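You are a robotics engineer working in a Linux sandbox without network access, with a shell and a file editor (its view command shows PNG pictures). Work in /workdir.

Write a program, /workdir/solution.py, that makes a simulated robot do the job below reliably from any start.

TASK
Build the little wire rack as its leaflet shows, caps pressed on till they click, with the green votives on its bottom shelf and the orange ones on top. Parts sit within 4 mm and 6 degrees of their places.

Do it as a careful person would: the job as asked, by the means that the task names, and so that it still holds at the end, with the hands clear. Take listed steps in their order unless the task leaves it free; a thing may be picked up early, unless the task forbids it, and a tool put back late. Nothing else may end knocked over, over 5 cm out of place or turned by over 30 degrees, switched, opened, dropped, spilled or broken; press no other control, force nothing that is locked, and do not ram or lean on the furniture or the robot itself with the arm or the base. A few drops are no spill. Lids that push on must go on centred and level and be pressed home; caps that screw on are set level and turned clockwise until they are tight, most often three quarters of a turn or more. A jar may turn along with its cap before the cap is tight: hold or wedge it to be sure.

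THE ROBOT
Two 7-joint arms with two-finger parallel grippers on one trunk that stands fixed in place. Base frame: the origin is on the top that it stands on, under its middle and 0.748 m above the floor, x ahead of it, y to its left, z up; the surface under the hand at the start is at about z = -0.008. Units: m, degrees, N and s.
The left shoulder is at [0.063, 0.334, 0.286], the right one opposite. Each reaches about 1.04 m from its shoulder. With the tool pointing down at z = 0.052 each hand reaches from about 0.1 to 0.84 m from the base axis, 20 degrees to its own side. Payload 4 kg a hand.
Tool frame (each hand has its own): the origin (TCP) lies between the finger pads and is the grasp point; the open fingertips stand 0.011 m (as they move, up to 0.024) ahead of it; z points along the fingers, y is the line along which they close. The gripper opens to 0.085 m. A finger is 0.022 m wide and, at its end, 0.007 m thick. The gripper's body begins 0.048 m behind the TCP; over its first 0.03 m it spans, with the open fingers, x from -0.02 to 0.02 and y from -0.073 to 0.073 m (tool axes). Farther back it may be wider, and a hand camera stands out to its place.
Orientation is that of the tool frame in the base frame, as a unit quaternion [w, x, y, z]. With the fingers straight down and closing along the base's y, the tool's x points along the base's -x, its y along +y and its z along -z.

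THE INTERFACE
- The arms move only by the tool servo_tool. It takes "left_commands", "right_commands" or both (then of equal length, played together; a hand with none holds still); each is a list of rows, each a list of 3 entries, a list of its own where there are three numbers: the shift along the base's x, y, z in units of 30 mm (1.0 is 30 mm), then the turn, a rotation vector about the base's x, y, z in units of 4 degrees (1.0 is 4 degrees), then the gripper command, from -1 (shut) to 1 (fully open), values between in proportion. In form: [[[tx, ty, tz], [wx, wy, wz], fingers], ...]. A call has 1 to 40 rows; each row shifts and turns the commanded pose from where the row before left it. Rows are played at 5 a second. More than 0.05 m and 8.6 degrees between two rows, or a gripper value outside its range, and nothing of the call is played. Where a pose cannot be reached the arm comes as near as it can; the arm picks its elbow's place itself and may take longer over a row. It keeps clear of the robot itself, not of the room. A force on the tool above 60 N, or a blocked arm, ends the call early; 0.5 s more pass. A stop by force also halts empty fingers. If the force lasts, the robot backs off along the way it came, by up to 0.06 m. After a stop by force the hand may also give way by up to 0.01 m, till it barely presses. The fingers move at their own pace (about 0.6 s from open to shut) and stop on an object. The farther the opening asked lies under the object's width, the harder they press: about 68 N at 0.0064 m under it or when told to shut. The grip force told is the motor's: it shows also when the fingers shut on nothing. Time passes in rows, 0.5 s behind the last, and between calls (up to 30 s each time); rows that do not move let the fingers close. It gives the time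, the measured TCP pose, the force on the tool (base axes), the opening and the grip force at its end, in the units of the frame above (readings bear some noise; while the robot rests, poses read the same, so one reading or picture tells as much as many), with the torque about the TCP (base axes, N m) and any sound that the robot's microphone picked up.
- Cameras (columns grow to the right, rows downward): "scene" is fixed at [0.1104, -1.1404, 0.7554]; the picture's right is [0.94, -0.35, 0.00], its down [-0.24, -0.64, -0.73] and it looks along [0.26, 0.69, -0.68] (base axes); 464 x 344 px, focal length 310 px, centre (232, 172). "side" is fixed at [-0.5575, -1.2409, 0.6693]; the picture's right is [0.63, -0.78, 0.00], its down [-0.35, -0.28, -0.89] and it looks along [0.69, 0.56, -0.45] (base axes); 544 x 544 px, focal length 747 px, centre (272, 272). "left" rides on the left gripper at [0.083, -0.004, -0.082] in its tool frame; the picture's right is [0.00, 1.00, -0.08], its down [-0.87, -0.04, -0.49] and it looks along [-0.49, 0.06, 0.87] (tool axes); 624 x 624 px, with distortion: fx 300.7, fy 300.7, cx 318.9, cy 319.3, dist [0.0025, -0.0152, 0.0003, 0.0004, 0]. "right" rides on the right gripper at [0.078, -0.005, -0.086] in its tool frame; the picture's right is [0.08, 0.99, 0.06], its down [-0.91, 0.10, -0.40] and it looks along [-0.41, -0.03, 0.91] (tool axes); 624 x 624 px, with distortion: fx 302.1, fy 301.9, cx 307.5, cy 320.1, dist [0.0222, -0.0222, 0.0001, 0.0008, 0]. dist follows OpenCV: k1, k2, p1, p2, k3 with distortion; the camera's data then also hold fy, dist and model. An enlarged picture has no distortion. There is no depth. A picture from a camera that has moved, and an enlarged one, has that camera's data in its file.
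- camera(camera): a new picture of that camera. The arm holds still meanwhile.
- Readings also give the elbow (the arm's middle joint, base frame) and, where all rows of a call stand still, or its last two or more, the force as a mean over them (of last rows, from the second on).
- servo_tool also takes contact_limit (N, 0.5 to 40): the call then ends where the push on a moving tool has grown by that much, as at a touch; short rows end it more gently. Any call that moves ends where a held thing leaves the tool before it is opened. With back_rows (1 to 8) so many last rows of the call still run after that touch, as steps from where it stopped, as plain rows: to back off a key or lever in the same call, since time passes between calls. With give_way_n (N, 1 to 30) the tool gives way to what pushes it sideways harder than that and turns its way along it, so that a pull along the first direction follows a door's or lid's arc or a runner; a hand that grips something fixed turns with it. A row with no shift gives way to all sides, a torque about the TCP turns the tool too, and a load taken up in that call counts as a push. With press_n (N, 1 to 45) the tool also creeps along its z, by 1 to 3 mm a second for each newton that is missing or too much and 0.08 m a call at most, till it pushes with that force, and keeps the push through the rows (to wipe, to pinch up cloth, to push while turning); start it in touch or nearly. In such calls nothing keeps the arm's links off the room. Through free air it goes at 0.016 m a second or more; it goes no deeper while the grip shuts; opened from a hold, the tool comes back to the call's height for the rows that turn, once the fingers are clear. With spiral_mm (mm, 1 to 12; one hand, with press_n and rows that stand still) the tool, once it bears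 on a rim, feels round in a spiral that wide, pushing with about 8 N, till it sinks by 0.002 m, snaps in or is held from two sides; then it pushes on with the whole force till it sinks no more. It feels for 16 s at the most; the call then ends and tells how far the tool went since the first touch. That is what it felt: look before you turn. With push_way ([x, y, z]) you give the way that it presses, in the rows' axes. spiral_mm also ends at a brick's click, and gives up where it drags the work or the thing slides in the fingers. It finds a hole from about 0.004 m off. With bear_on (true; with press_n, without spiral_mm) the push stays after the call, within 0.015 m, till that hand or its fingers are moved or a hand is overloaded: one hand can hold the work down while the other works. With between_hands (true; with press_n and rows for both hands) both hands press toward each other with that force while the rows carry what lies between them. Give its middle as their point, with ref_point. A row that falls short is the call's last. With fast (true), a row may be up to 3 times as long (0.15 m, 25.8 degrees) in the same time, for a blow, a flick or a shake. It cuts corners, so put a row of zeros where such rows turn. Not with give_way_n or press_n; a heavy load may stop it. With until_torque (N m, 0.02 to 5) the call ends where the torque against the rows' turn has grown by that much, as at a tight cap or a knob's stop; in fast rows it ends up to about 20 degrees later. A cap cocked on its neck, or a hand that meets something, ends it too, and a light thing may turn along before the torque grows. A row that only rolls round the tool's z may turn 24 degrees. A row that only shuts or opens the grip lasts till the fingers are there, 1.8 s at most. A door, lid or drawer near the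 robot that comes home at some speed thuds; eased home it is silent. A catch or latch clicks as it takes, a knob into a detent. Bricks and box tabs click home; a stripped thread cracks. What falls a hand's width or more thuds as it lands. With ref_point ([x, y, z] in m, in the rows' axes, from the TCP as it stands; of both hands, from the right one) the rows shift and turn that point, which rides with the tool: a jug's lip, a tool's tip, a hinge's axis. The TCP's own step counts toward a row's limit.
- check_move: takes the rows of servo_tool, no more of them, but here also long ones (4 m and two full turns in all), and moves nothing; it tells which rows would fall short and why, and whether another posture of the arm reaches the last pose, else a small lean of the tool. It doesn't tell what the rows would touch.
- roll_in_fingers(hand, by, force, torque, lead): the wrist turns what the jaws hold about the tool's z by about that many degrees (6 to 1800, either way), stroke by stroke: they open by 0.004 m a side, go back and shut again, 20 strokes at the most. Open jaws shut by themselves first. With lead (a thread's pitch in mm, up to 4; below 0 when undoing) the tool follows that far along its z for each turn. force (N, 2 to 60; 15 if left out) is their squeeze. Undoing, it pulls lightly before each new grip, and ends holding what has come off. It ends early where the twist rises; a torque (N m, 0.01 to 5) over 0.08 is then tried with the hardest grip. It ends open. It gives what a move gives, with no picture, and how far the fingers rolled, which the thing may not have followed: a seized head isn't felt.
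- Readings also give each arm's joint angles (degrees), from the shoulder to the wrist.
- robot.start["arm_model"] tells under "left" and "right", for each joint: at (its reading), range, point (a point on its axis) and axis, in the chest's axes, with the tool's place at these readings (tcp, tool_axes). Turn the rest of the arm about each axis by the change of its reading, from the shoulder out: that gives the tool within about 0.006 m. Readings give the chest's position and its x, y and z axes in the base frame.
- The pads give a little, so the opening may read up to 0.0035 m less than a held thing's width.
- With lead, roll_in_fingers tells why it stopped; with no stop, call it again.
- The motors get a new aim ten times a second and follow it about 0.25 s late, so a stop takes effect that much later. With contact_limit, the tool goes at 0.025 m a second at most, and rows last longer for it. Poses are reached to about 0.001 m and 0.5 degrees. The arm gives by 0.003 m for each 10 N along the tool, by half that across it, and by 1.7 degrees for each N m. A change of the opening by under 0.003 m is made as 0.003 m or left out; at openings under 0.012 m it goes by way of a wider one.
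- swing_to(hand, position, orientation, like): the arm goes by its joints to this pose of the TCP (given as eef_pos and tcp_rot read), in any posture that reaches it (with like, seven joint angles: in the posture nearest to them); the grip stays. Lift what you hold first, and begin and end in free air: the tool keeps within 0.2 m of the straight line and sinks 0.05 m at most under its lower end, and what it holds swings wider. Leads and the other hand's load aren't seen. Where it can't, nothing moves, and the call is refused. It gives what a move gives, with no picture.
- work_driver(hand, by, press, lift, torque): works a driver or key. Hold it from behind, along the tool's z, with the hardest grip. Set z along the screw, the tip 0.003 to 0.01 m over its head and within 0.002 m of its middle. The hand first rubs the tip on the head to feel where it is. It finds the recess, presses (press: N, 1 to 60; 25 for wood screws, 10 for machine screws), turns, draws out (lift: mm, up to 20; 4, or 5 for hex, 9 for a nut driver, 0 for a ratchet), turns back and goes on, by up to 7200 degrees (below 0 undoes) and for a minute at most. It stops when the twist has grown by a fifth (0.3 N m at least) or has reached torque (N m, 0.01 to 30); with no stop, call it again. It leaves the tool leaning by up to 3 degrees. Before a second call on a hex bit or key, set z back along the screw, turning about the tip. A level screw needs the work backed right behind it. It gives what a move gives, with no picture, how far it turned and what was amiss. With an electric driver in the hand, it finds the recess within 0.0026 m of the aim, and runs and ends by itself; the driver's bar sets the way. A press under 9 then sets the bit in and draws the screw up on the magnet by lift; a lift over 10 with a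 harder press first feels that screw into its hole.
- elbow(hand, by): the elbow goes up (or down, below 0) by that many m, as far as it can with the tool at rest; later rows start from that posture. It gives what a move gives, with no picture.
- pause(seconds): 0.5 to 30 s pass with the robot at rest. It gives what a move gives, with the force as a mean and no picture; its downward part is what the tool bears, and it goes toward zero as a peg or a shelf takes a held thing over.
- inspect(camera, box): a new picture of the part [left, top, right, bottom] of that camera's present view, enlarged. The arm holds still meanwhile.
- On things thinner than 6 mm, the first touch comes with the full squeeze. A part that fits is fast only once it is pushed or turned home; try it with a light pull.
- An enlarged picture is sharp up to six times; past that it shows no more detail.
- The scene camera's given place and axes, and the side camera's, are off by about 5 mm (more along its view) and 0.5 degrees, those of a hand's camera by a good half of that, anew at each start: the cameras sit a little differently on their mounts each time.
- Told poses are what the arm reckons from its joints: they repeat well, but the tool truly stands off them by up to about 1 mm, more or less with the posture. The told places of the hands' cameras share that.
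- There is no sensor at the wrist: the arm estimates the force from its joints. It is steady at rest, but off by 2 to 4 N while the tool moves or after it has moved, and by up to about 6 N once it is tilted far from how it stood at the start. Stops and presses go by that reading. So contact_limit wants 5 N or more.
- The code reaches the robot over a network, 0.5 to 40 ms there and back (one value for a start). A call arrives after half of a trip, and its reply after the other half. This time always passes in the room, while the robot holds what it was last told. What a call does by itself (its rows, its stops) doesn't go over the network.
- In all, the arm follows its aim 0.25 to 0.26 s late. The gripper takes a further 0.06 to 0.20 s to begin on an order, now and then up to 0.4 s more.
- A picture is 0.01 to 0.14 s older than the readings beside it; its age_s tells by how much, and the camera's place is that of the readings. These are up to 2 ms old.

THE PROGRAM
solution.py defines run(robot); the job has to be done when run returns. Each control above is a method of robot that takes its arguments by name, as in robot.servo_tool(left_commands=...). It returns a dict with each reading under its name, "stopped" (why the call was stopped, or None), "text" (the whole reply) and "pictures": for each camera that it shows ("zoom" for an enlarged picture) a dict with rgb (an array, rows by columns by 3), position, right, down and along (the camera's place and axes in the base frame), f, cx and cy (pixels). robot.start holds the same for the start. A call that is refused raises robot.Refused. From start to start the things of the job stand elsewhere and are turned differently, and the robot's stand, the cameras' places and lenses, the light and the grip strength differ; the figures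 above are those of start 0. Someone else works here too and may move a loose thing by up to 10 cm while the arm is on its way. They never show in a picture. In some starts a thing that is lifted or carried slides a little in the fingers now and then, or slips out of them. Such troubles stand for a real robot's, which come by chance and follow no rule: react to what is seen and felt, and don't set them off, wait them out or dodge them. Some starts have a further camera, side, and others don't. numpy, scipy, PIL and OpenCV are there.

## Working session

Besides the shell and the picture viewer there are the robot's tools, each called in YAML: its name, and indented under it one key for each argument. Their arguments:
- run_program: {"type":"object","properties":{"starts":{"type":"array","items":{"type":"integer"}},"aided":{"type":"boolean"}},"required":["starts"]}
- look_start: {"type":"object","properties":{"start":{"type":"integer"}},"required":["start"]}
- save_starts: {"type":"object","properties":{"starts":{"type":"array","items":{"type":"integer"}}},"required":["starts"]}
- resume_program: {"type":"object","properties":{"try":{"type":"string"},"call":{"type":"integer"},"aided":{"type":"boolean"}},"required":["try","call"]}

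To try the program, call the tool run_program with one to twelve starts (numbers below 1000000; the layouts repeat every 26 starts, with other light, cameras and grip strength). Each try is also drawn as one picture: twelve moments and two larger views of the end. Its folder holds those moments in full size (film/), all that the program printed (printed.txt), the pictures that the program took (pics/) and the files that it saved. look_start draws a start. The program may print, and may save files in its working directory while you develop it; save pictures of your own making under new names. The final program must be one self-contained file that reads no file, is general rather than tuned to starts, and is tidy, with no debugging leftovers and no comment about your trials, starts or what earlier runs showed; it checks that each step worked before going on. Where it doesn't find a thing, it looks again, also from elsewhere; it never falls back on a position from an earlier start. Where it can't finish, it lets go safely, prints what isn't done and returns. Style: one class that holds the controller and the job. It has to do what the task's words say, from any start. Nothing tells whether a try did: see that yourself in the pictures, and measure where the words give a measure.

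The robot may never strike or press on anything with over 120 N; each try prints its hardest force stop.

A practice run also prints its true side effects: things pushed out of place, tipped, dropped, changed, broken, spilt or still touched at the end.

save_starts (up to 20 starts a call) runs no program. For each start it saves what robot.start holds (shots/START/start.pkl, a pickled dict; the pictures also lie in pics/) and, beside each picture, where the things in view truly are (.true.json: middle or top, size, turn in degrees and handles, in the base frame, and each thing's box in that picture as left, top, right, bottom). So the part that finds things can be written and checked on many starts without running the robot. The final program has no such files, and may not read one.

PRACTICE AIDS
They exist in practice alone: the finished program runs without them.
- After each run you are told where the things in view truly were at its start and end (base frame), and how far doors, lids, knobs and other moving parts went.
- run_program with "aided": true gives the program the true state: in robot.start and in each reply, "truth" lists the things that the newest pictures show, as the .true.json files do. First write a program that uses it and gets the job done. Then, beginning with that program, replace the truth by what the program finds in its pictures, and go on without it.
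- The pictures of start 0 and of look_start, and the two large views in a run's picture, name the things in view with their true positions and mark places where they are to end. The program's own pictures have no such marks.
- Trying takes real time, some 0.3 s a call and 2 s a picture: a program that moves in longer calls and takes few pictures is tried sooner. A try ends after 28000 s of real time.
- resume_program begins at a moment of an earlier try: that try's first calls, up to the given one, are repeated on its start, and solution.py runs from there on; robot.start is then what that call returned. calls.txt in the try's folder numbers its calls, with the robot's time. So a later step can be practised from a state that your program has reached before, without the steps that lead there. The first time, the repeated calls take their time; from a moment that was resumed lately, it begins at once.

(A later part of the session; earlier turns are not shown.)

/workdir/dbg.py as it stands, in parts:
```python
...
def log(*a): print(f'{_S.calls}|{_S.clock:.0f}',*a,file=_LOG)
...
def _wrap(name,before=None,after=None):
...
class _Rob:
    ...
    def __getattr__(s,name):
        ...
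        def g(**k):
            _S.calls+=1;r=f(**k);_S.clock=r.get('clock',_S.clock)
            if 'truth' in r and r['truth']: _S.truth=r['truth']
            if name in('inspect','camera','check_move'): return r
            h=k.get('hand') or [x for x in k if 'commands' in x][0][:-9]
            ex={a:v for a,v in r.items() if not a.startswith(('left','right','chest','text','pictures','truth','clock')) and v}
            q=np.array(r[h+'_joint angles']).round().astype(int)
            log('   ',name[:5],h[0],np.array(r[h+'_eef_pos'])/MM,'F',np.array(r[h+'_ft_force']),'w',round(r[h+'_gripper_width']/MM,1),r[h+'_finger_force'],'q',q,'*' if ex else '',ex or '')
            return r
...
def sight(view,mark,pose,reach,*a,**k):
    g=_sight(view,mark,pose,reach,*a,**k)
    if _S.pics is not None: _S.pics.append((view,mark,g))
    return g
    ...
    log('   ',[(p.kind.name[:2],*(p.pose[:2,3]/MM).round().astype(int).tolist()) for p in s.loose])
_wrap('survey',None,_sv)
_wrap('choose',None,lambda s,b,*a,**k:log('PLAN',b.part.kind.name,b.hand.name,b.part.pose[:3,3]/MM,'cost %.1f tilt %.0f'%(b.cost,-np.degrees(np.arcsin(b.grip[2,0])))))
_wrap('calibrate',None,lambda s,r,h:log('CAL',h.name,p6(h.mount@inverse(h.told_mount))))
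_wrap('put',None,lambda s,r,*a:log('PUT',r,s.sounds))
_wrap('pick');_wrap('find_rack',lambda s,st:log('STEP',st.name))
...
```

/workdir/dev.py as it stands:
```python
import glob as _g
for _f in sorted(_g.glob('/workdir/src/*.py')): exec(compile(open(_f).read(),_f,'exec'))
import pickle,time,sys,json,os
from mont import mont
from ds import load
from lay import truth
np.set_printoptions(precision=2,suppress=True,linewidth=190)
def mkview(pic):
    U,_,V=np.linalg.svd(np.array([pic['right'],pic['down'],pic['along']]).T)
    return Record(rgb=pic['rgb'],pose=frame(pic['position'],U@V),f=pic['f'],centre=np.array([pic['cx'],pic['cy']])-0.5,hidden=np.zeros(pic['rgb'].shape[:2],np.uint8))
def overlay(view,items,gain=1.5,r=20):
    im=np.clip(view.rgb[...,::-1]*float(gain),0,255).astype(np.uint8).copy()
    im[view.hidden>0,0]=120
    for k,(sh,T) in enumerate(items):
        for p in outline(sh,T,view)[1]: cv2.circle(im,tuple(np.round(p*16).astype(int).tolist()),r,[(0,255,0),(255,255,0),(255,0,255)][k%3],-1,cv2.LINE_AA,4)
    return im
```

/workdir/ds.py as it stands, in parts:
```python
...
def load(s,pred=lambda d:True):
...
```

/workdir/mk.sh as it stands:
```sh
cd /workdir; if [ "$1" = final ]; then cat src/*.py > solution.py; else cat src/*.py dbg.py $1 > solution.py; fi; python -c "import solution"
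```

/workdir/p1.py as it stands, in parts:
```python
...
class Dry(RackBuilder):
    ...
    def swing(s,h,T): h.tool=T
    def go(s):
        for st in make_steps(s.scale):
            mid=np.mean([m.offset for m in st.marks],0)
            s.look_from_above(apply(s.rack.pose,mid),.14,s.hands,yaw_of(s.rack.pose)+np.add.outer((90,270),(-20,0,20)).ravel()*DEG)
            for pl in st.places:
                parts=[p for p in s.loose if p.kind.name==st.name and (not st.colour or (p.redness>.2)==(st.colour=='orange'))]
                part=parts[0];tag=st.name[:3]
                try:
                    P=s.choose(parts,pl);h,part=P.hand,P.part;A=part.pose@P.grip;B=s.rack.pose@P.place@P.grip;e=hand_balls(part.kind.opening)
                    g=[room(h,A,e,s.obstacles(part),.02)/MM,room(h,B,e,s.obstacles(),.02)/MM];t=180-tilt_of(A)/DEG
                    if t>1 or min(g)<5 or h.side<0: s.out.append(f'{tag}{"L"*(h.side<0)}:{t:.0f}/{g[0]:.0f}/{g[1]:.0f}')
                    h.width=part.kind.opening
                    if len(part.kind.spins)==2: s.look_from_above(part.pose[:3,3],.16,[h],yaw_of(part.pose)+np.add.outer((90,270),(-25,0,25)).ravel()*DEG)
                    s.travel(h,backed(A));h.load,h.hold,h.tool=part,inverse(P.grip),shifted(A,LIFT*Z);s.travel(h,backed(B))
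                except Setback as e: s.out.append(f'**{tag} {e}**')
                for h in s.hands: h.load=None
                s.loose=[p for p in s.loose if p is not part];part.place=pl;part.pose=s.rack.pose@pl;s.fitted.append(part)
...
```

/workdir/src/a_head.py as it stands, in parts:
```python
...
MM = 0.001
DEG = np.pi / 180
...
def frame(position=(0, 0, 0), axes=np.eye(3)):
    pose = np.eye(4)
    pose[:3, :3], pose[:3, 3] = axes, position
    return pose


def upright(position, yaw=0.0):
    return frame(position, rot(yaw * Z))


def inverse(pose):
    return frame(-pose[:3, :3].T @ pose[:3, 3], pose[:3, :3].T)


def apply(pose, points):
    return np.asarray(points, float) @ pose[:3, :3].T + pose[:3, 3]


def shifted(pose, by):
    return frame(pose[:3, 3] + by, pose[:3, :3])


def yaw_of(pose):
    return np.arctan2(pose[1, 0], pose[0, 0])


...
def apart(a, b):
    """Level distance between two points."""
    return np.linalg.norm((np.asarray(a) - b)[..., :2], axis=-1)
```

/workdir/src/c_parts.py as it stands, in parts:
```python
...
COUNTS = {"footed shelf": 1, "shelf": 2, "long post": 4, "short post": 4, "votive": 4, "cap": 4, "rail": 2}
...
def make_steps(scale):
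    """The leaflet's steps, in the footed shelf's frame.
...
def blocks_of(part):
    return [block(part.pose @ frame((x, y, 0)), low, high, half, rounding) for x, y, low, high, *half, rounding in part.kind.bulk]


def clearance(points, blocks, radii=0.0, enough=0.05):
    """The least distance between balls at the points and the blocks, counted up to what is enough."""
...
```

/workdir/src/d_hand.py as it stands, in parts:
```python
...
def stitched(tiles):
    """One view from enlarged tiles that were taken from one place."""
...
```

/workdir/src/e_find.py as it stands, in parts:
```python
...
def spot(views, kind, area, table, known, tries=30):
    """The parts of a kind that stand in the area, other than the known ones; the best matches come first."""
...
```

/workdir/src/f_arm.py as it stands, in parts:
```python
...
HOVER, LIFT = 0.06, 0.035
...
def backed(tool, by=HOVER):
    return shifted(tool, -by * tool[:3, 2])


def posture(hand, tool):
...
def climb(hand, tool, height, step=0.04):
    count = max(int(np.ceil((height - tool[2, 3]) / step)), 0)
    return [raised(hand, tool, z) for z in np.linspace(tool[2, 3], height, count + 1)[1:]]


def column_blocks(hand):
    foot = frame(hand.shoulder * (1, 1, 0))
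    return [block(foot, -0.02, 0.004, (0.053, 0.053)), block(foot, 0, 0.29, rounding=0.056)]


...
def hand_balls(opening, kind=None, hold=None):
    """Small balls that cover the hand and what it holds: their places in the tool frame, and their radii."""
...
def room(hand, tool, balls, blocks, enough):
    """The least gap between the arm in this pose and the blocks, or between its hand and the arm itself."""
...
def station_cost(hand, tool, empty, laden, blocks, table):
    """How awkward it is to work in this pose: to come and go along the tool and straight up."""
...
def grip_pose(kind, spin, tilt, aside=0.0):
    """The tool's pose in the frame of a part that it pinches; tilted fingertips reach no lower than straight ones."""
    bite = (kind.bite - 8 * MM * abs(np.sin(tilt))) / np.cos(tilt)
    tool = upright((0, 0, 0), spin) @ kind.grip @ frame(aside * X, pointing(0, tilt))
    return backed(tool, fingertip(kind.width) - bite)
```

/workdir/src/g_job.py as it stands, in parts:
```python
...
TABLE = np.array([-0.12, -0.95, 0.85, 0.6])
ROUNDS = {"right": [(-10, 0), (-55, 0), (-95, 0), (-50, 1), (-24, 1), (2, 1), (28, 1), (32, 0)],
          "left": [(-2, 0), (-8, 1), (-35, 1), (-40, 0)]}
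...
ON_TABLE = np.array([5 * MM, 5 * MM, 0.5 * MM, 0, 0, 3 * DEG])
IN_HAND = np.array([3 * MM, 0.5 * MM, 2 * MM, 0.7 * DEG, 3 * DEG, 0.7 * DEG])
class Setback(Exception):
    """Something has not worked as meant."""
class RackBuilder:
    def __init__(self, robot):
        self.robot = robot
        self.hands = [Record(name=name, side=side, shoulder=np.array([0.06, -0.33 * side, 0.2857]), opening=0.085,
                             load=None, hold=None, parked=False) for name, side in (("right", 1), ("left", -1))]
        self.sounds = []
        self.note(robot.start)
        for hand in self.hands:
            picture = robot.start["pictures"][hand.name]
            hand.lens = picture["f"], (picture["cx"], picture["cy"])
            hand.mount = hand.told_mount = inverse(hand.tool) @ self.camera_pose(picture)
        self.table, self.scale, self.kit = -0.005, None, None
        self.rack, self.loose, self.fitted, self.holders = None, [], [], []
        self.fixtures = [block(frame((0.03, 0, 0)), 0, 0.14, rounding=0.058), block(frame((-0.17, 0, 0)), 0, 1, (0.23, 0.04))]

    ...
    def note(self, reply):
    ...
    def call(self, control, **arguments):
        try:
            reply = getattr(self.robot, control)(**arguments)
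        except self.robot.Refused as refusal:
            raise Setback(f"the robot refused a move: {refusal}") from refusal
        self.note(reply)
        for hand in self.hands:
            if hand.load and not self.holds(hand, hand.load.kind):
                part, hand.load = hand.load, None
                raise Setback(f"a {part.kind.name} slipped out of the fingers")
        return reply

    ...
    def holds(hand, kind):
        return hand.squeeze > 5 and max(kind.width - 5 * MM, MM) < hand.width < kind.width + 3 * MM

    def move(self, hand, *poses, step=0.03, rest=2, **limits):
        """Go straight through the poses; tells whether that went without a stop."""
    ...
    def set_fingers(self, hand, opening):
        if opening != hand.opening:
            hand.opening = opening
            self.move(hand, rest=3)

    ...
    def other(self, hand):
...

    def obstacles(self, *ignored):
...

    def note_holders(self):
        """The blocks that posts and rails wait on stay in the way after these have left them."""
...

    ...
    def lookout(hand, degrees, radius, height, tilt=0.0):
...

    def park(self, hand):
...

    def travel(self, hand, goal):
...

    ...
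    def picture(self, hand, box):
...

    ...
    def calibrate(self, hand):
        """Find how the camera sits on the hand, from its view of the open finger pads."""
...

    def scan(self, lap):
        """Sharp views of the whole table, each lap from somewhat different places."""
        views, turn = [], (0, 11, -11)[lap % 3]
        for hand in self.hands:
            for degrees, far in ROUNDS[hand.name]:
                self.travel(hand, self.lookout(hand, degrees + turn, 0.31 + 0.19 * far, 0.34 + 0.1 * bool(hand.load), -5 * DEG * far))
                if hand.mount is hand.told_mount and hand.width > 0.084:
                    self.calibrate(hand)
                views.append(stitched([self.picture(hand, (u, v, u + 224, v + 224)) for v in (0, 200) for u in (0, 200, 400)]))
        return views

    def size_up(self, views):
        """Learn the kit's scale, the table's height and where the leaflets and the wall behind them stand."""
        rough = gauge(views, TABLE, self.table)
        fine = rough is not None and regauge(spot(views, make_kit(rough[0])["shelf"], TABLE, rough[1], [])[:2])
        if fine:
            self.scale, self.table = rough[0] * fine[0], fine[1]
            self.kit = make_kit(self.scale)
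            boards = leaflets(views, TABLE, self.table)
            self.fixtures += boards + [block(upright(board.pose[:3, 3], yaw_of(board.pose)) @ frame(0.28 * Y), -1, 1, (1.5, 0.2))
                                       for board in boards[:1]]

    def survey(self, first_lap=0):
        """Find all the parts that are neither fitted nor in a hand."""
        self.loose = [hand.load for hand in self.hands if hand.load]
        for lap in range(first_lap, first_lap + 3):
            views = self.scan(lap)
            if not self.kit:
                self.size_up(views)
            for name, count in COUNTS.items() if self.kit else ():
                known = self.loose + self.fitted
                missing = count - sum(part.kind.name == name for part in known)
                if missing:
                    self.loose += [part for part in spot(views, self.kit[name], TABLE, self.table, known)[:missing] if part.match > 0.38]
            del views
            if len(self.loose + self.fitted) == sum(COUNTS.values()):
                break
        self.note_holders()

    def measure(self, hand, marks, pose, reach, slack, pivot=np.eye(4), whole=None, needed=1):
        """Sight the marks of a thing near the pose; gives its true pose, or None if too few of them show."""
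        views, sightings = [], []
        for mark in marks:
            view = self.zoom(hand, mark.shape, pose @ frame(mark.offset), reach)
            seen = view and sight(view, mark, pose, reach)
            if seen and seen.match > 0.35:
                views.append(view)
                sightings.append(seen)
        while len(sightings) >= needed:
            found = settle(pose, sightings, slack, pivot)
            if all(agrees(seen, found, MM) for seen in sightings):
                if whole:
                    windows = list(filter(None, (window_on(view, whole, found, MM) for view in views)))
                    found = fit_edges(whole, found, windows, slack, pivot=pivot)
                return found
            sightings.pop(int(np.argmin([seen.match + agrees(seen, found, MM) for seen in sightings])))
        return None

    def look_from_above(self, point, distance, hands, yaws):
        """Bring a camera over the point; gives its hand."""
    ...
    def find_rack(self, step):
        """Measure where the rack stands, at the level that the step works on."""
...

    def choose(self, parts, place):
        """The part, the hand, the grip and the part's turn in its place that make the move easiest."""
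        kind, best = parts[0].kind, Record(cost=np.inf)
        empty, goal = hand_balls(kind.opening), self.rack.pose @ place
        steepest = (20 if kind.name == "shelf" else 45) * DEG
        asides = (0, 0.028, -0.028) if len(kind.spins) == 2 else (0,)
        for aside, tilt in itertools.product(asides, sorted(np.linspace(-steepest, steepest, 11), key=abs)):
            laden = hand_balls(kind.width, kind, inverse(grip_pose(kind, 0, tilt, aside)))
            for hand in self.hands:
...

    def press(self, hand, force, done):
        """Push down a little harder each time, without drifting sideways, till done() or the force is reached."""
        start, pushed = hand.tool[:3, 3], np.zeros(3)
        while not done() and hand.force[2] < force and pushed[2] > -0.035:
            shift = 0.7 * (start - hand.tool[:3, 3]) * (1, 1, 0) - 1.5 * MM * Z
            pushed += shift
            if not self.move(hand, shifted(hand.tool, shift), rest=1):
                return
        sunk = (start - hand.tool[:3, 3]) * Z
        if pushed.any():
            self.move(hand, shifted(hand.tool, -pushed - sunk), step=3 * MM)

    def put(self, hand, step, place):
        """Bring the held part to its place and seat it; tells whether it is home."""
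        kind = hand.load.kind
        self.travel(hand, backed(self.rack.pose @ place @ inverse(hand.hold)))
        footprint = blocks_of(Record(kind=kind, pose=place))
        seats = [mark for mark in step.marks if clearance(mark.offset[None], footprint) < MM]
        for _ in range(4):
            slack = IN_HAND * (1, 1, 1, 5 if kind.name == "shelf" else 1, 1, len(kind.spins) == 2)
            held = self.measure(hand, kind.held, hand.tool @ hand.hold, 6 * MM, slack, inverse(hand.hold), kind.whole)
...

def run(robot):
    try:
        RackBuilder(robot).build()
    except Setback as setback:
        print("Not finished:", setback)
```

View /workdir/v/ov.png

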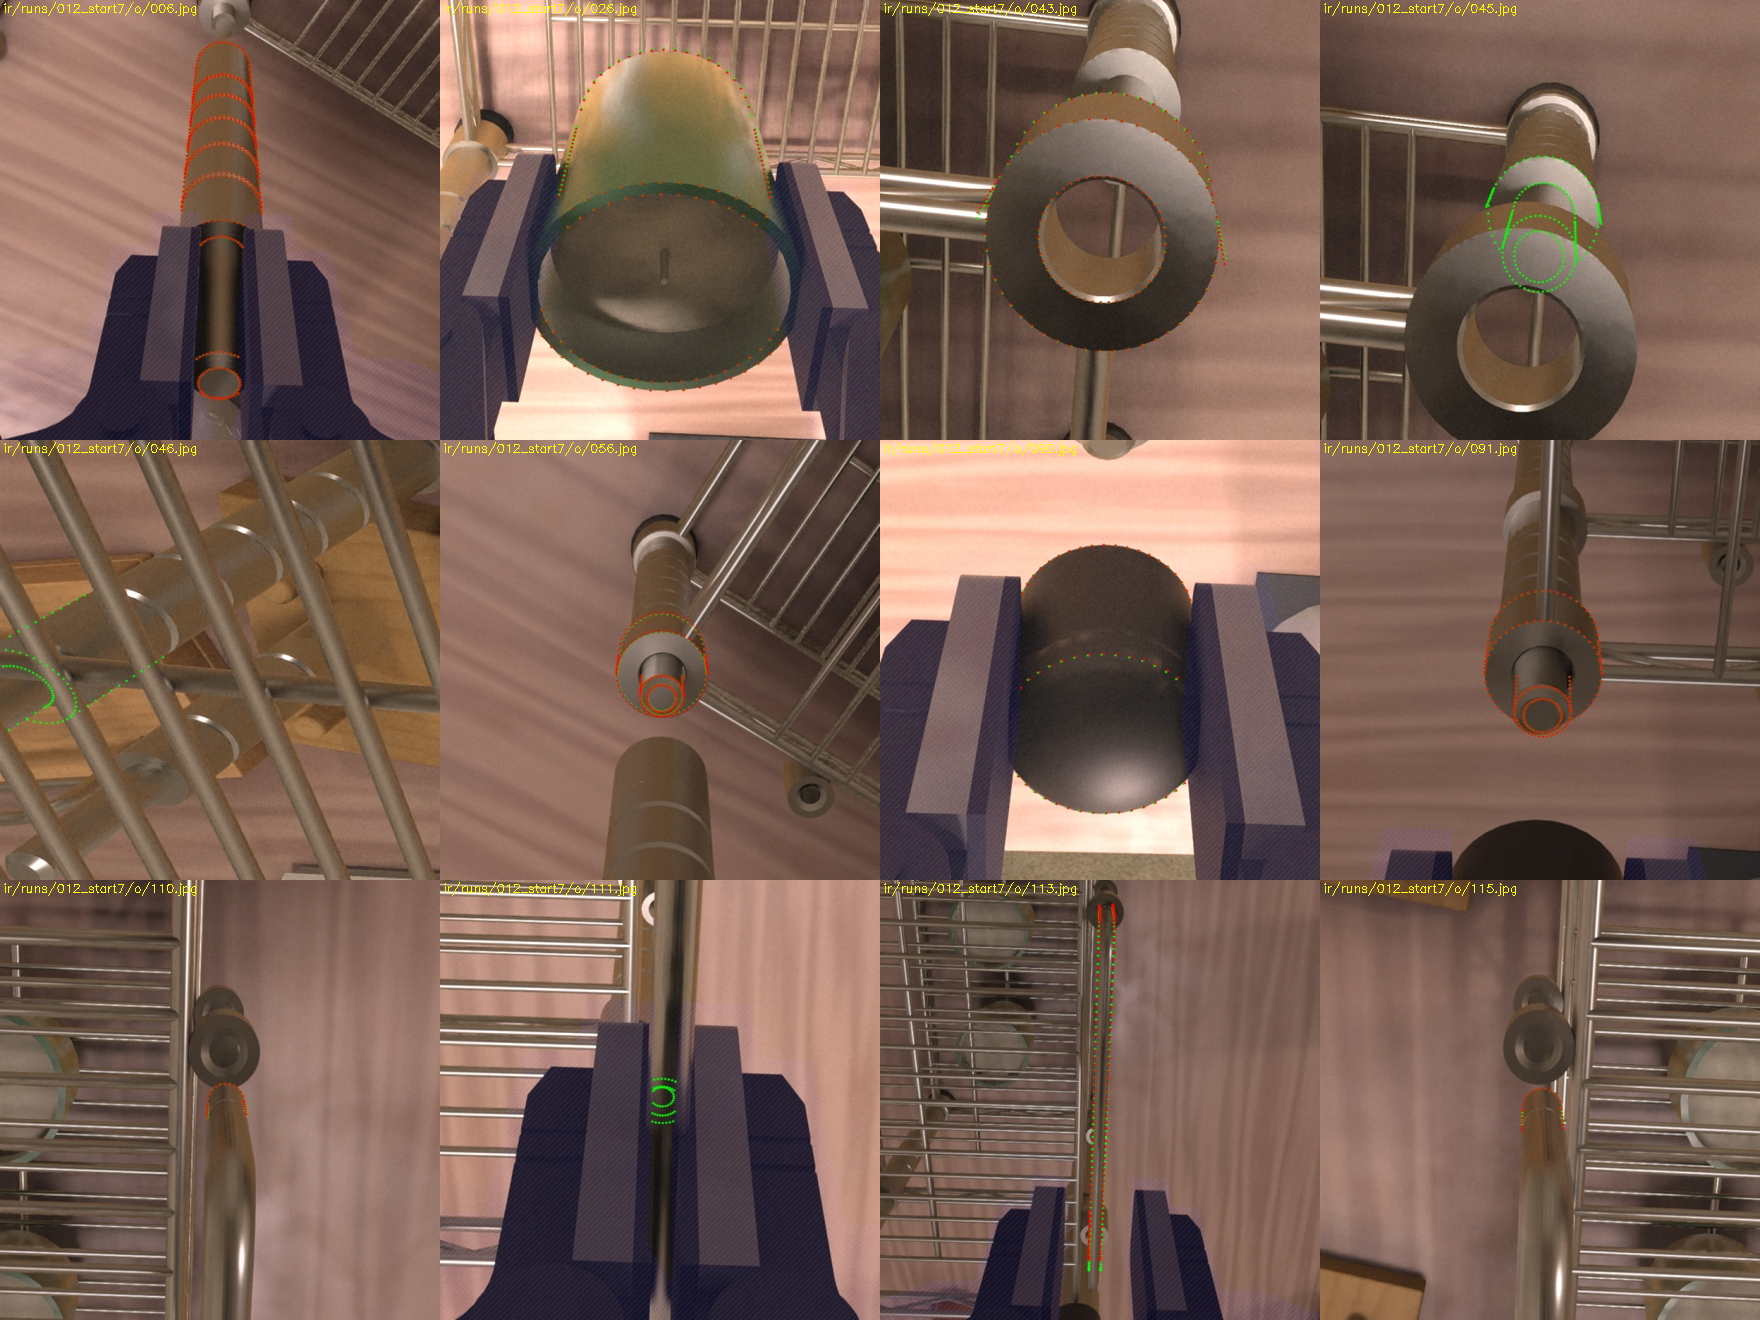

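```bash
cd /workdir && python - <<'E'
p='src/g_job.py';s=open(p).read()
def sub(a,b,new):
    global s
    i=s.index(a);j=s.index(b,i);s=s[:i]+new+s[j:]
sub('    def scan(self','    def size_up','''    def scan(self, around=None):
        """Sharp views of the table, or only around a point; each time from somewhat different places."""
        views, turn = [], next(self.turns)
        stops = [(hand, self.lookout(hand, degrees + turn, 0.31 + 0.19 * far, 0.34 + 0.1 * bool(hand.load), -5 * DEG * far))
                 for hand in self.hands for degrees, far in ROUNDS[hand.name]]
        if around is not None:
            stops = [stops[index] for index in sorted(np.argsort([apart(apply(tool, 0.08 * X), around) for _, tool in stops])[:4])]
        for hand, tool in stops:
            self.travel(hand, tool)
            if hand.mount is hand.told_mount and hand.width > 0.084:
                self.calibrate(hand)
            views.append(stitched([self.picture(hand, (u, v, u + 224, v + 224)) for v in (0, 200) for u in (0, 200, 400)]))
        return views

''')
sub('    def survey(self','    def measure(','''    def survey(self, lost=None):
        """Find the parts whose places are unknown; one that was lost is first sought where it was last."""
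        around = lost and lost.pose[:3, 3]
        if lost:
            self.loose = [part for part in self.loose if part is not lost and not (
                part.kind.rests and lost.kind.rests and apart(part.pose[:3, 3], around) < 0.1)]
        for around in (around, None, None):
            views = self.scan(around)
            area = TABLE if around is None else around[[0, 1, 0, 1]] + (-0.25, -0.25, 0.25, 0.25)
            if not self.kit:
                self.size_up(views)
            for name, count in COUNTS.items() if self.kit else ():
                known = self.loose + self.fitted
                missing = count - sum(part.kind.name == name for part in known)
                if missing:
                    self.loose += [part for part in spot(views, self.kit[name], area, self.table, known)[:missing] if part.match > 0.4]
            del views
            if len(self.loose + self.fitted) == sum(COUNTS.values()):
                break
        self.note_holders()

''')
s=s.replace("        self.sounds = []\n        self.note(","        self.sounds, self.turns = [], itertools.cycle((0, 11, -11))\n        self.note(")
sub('    def choose(','    def press(','''    def choose(self, parts, place, coming=()):
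        """The part, the hand, the grip and the part's turn in its place that make the move easiest."""
        kind, best = parts[0].kind, Record(cost=np.inf)
        empty = hand_balls(kind.opening)
        steepest = (20 if kind.name == "shelf" else 45) * DEG
        asides = (0, 0.028, -0.028) if len(kind.spins) == 2 else (0,)
        for aside, tilt in itertools.product(asides, sorted(np.linspace(-steepest, steepest, 11), key=abs)):
            laden = hand_balls(kind.width, kind, inverse(grip_pose(kind, 0, tilt, aside)))
            for hand in self.hands:
                cost = 3 * abs(tilt) / steepest + 0.5 * bool(aside) + 0.5 * hand.parked
                if cost >= best.cost:
                    continue

                def stations(pose, *ignored):
                    blocks = [*self.obstacles(*ignored), *column_blocks(self.other(hand)), *coming]
                    tools = [(spin, pose @ grip_pose(kind, spin, tilt, aside)) for spin in kind.spins]
                    rated = [(station_cost(hand, tool, empty, laden, blocks, self.table), spin, posture(hand, tool)[6])
                             for spin, tool in tools]
                    return [station for station in rated if cost + station[0] < best.cost]

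                ends = stations(self.rack.pose @ place)
                for part in parts if ends else ():
                    for start, end in itertools.product(stations(part.pose, part), ends):
                        total = cost + start[0] + end[0] + 0.1 * abs(start[2] - end[2])
                        if total < best.cost:
                            best = Record(cost=total, hand=hand, part=part, grip=grip_pose(kind, start[1], tilt, aside),
                                          place=place @ upright((0, 0, 0), end[1] - start[1]))
        return best

    def locate(self, hand, part, marks, needed):
        slack = ON_TABLE * (1, 1, 4 if needed > 1 else 1, 1, 1, len(part.kind.spins) == 2)
        pose = self.measure(hand, marks, part.pose, 8 * MM, slack, needed=needed)
        if pose is None:
            raise Setback(f"a {part.kind.name} is not where it was")
        return pose

    def pick(self, hand, part, grip):
        kind = part.kind
        if len(kind.spins) == 2:
            yaws = yaw_of(part.pose) + np.add.outer((90, 270), (-25, 0, 25)).ravel() * DEG
            self.look_from_above(part.pose[:3, 3], 0.16, [hand], yaws)
            part.pose = self.locate(hand, part, kind.marks, min(len(kind.marks), 3))
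        self.travel(hand, backed(part.pose @ grip))
        pose = self.locate(hand, part, kind.waiting if kind.name == "rail" else kind.held, 1)
        if len(kind.spins) > 2:
            part.pose = pose
        elif apart((pose @ grip)[:3, 3], (part.pose @ grip)[:3, 3]) > 3 * MM:
            raise Setback(f"a {kind.name} has moved")
        tool, hand.opening = part.pose @ grip, kind.opening
        self.move(hand, backed(tool, 0.04), step=0.008)
        self.move(hand, tool, step=0.004, contact_limit=10)
        if np.linalg.norm((hand.tool - tool)[:3, 3]) > 3 * MM:
            raise Setback(f"the fingers met something on their way to a {kind.name}")
        self.set_fingers(hand, kind.width - 5 * MM if kind.name == "votive" else 0.0)
        if not self.holds(hand, kind):
            raise Setback(f"the fingers missed a {kind.name}")
        hand.load, hand.hold = part, inverse(hand.tool) @ part.pose
        hand.hold[1, 3] = inverse(grip)[1, 3]
        self.move(hand, shifted(hand.tool, LIFT * Z), step=0.006, rest=0)

''')
s=s.replace('''            seen = view and sight(view, mark, pose, reach)
''','''            seen = view and sight(view, mark, pose, reach, (0, 0, slack[5] * (np.ptp(mark.shape.at[:, 0]) > 0.1)))
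''').replace('''        while len(sightings) >= needed:
''','''        if sightings:
            pose = frame(pose[:3, 3], sightings[0].pose[:3, :3])
        while len(sightings) >= needed:
''')
sub('    def put(','def run(robot)','''    def feel(self, hand):
        """Measure how the part sits in the fingers."""
        kind = hand.load.kind
        slack = IN_HAND * (1, 1, 1, 5 if kind.name == "shelf" else 1, 1, len(kind.spins) == 2)
        held = self.measure(hand, kind.held, hand.tool @ hand.hold, 6 * MM, slack, inverse(hand.hold),
                            kind.whole if kind.name != "rail" else None)
        if held is not None:
            hand.hold = inverse(hand.tool) @ held

    def put(self, hand, step, place):
        """Bring the held part to its place and seat it; tells whether it is home."""
        kind = hand.load.kind
        hover = 0.1 if kind.name == "shelf" else HOVER + 5 * MM
        self.travel(hand, backed(self.rack.pose @ place @ inverse(hand.hold), hover))
        footprint = blocks_of(Record(kind=kind, pose=place))
        seats = [mark for mark in step.marks if clearance(mark.offset[None], footprint) < MM]
        seats = sorted(seats, key=lambda mark: apart(apply(self.rack.pose, mark.offset), apply(hand.tool, 0.08 * X)))[:1]
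        for _ in range(4):
            self.feel(hand)
            rack = self.measure(hand, seats, self.rack.pose, 4 * MM, np.array([2 * MM, 2 * MM, 0, 0, 0, 0]))
            goal = (self.rack.pose if rack is None else rack) @ place
            tool = goal @ inverse(hand.hold)
            self.move(hand, shifted(tool, (step.depth + 0.012) * Z), step=0.008)
            self.move(hand, shifted(tool, (step.depth + 0.004) * Z))
            free, self.sounds = hand.force[2], []
            self.move(hand, shifted(tool, -4 * MM * Z), step=1.2 * MM, contact_limit=6)

            def proud():
                return (hand.tool - tool)[2, 3]

            if proud() < max(step.depth - 3 * MM, 3 * MM):
                if kind.name == "cap" and step.depth:
                    self.press(hand, free + 50, lambda: self.sounds)
                elif step.depth:
                    self.press(hand, free + 15, lambda: proud() < MM)
            self.proud = proud()
            if proud() < 3 * MM:
                return True
            self.move(hand, shifted(tool, (step.depth + 0.012) * Z), backed(tool, hover), step=0.006)
        return False

    def release(self, hand):
        kind, hand.load = hand.load.kind, None
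        self.set_fingers(hand, kind.opening)
        self.move(hand, backed(hand.tool), step=0.012)

    def carry(self, plan, step):
        """Take the part to its place; tells whether it got there."""
        hand, part = plan.hand, plan.part
        try:
            self.pick(hand, part, plan.grip)
            home = self.put(hand, step, plan.place)
        except Setback as setback:
            print(setback)
            if hand.load:
                raise
            self.set_fingers(hand, part.kind.opening)
            self.move(hand, backed(hand.tool))
            self.survey(part)
            return False
        if not home:
            raise Setback(f"a {part.kind.name} would not go into its place")
        self.release(hand)
        part.place, part.pose = plan.place, self.rack.pose @ plan.place
        self.measure(hand, part.kind.held, part.pose, 6 * MM, ON_TABLE * (1, 1, 1, 1, 1, 0))
        return True

    def waiting_for(self, step):
        return [part for part in self.loose if part.kind.name == step.name
                and (not step.colour or (part.redness > 0.2) == (step.colour == "orange"))]

    def fit(self, step, place):
        for _ in range(3):
            parts = self.waiting_for(step)
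            if not parts:
                raise Setback(f"no {step.name} is to be seen")
            plan = self.choose(parts, place)
            if plan.cost == np.inf:
                raise Setback(f"no hand can bring a {step.name} to its place")
            if self.carry(plan, step):
                self.loose = [part for part in self.loose if part is not plan.part]
                self.fitted.append(plan.part)
                return
        raise Setback(f"a {step.name} could not be fitted")

    def free_places(self):
        """Places on the table, in the rack's frame, that lie among the kit's parts and have the most room."""
        blocks = self.obstacles() + [solid for hand in self.hands for solid in column_blocks(hand)]
        middle, rated = np.mean([solid.pose[:3, 3] for solid in self.holders], axis=0), []
        for x, y in itertools.product(np.arange(-0.36, 0.37, 0.02), repeat=2):
            point = np.array([middle[0] + x, middle[1] + y, self.table + 0.01])
            if cv2.pointPolygonTest(self.ground, point[:2].tolist(), False) > 0:
                space = min(clearance(point[None], blocks, enough=0.08), apart(point, self.rack.pose[:3, 3]) - 0.13,
                            *(apart(point, hand.shoulder) - 0.2 for hand in self.hands))
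                rated.append((space - 0.1 * np.hypot(x, y), space, inverse(self.rack.pose) @ frame(point - 0.01 * Z)))
        return [place for _, space, place in sorted(rated, key=lambda item: -item[0]) if space > 0.04]

    def clear_site(self, steps):
        """Move aside the caps and votives that the rising rack would shut in."""
        coming = [solid for step in steps[:5] for place in step.places
                  for solid in blocks_of(Record(kind=self.kit[step.name], pose=self.rack.pose @ place))]
        for step in steps[5], steps[7]:
            for _ in range(len(step.places) + 1):
                near = [part for part in self.waiting_for(step) if apart(part.pose[:3, 3], self.rack.pose[:3, 3]) < 0.25]
                shut_in = [part for part in near if self.choose([part], frame(0.24 * Z), coming).cost > 4]
                plans = (self.choose(shut_in, place) for place in self.free_places()[:30:6] if shut_in)
                plan = next((plan for plan in plans if plan.cost < np.inf), None)
                if not plan:
                    break
                self.carry(plan, Record(depth=0, marks=[]))

    def build(self):
        for hand in self.hands:
            self.move(hand, *climb(hand, hand.tool, 0.42))
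        self.survey()
        self.ground = cv2.convexHull(np.float32([part.pose[:2, 3] for part in self.loose]))
        self.rack = self.loose.pop(0)
        self.rack.place = np.eye(4)
        self.fitted.append(self.rack)
        steps = make_steps(self.scale)
        self.clear_site(steps)
        for step in steps:
            self.find_rack(step)
            for place in step.places:
                self.fit(step, place)
        for hand in self.hands:
            self.park(hand)


''')
s=s.replace('''                part, hand.load = hand.load, None
''','''                part, hand.load = hand.load, None
                part.pose = hand.tool @ hand.hold
''')
open(p,'w').write(s)
p='dbg.py';s=open(p).read()
s=s.replace("_wrap('choose',None,lambda s,b,*a,**k:log(","_wrap('carry',lambda s,b,*a,**k:log(").replace("log('PUT',r,s.sounds)","log('PUT',r,round(getattr(s,'proud',0)/MM,1),s.sounds)")
s=s.replace("_wrap('survey',None,_sv)","""def _sb(s,lost=None):
    if lost and lost.pose[2,3]>s.table+.03 and _os.environ.get('X','1')=='1':
        s.scan(lost.pose[:3,3]);raise Setback('dbg stop after drop')
_wrap('survey',_sb,_sv)""")
s=s.replace("if not a.startswith(('left','right','chest','text','pictures','truth','clock')) and v}","if not a.startswith(('left','right','chest','text','pictures','truth','clock')) and v}\n            if 'as much as was asked' in str(ex.get('stopped')): ex['stopped']='touch'")
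open(p,'w').write(s)
p='p1.py';s=open(p).read()
s=s.replace('''    def go(s):
''','''    def carry(s,P,st):
        s.out.append(f'STAGE {P.part.kind.name} {P.part.pose[:2,3]}->{(s.rack.pose@P.place)[:2,3]} {P.cost:.1f}');P.part.pose=s.rack.pose@P.place
    def go(s):
        s.ground=cv2.convexHull(np.float32([p.pose[:2,3] for p in s.loose+s.fitted]));s.clear_site(make_steps(s.scale))
''').replace("P=s.choose(parts,pl);h,","P=s.choose(parts,pl)\n                    if P.cost==np.inf: raise Setback('noplan')\n                    h,")
open(p,'w').write(s)
E
export OMP_NUM_THREADS=1 OPENBLAS_NUM_THREADS=1; (python p1.py 0 10 > /tmp/a.txt 2>&1 & python p1.py 16 8 > /tmp/b.txt 2>&1; wait); cat /tmp/a.txt /tmp/b.txt; sh mk.sh; free -m
```

```text
0 16s STAGE cap [ 0.19 -0.35]->[ 0.36 -0.62] 3.6 cap:27/16/9
10 24s lonL:18/12/16 lonL:27/20/20 votL:0/19/20 votL:0/20/16 sheL:0/20/20 shoL:9/19/18 sho:9/15/16 cap:27/14/9 rai:18/12/12 vot:27/20/14
16 23s STAGE cap [ 0.17 -0.37]->[ 0.37 -0.09] 2.4 STAGE cap [ 0.15 -0.4 ]->[ 0.29 -0.63] 3.8 STAGE votive [ 0.4  -0.42]->[ 0.27 -0.71] 1.7 lon:9/14/20 sho:18/17/20
8 18s STAGE cap [ 0.48 -0.43]->[ 0.4  -0.19] 9.5 vot:9/9/15
               total        used        free      shared  buff/cache   available
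Mem:            3987         385        3519          13         312        3602
Swap:              0           0           0
```

```bash
cd /workdir && python - <<'E'
p='src/g_job.py';s=open(p).read()
s=s.replace("def choose(self, parts, place, coming=()):","def choose(self, parts, place, coming=(), gone=()):").replace("blocks = [*self.obstacles(*ignored), ","blocks = [*self.obstacles(*ignored, *gone), ")
s=s.replace("        for step in steps[5], steps[7]:\n","        gone = [part for step in steps[:5] for part in self.waiting_for(step)]\n        for step in steps[5], steps[7]:\n").replace("frame(0.24 * Z), coming).cost > 4]","frame(0.24 * Z), coming, gone).cost > 4]")
open(p,'w').write(s)
E
sh mk.sh
```

```text
(no output)
```

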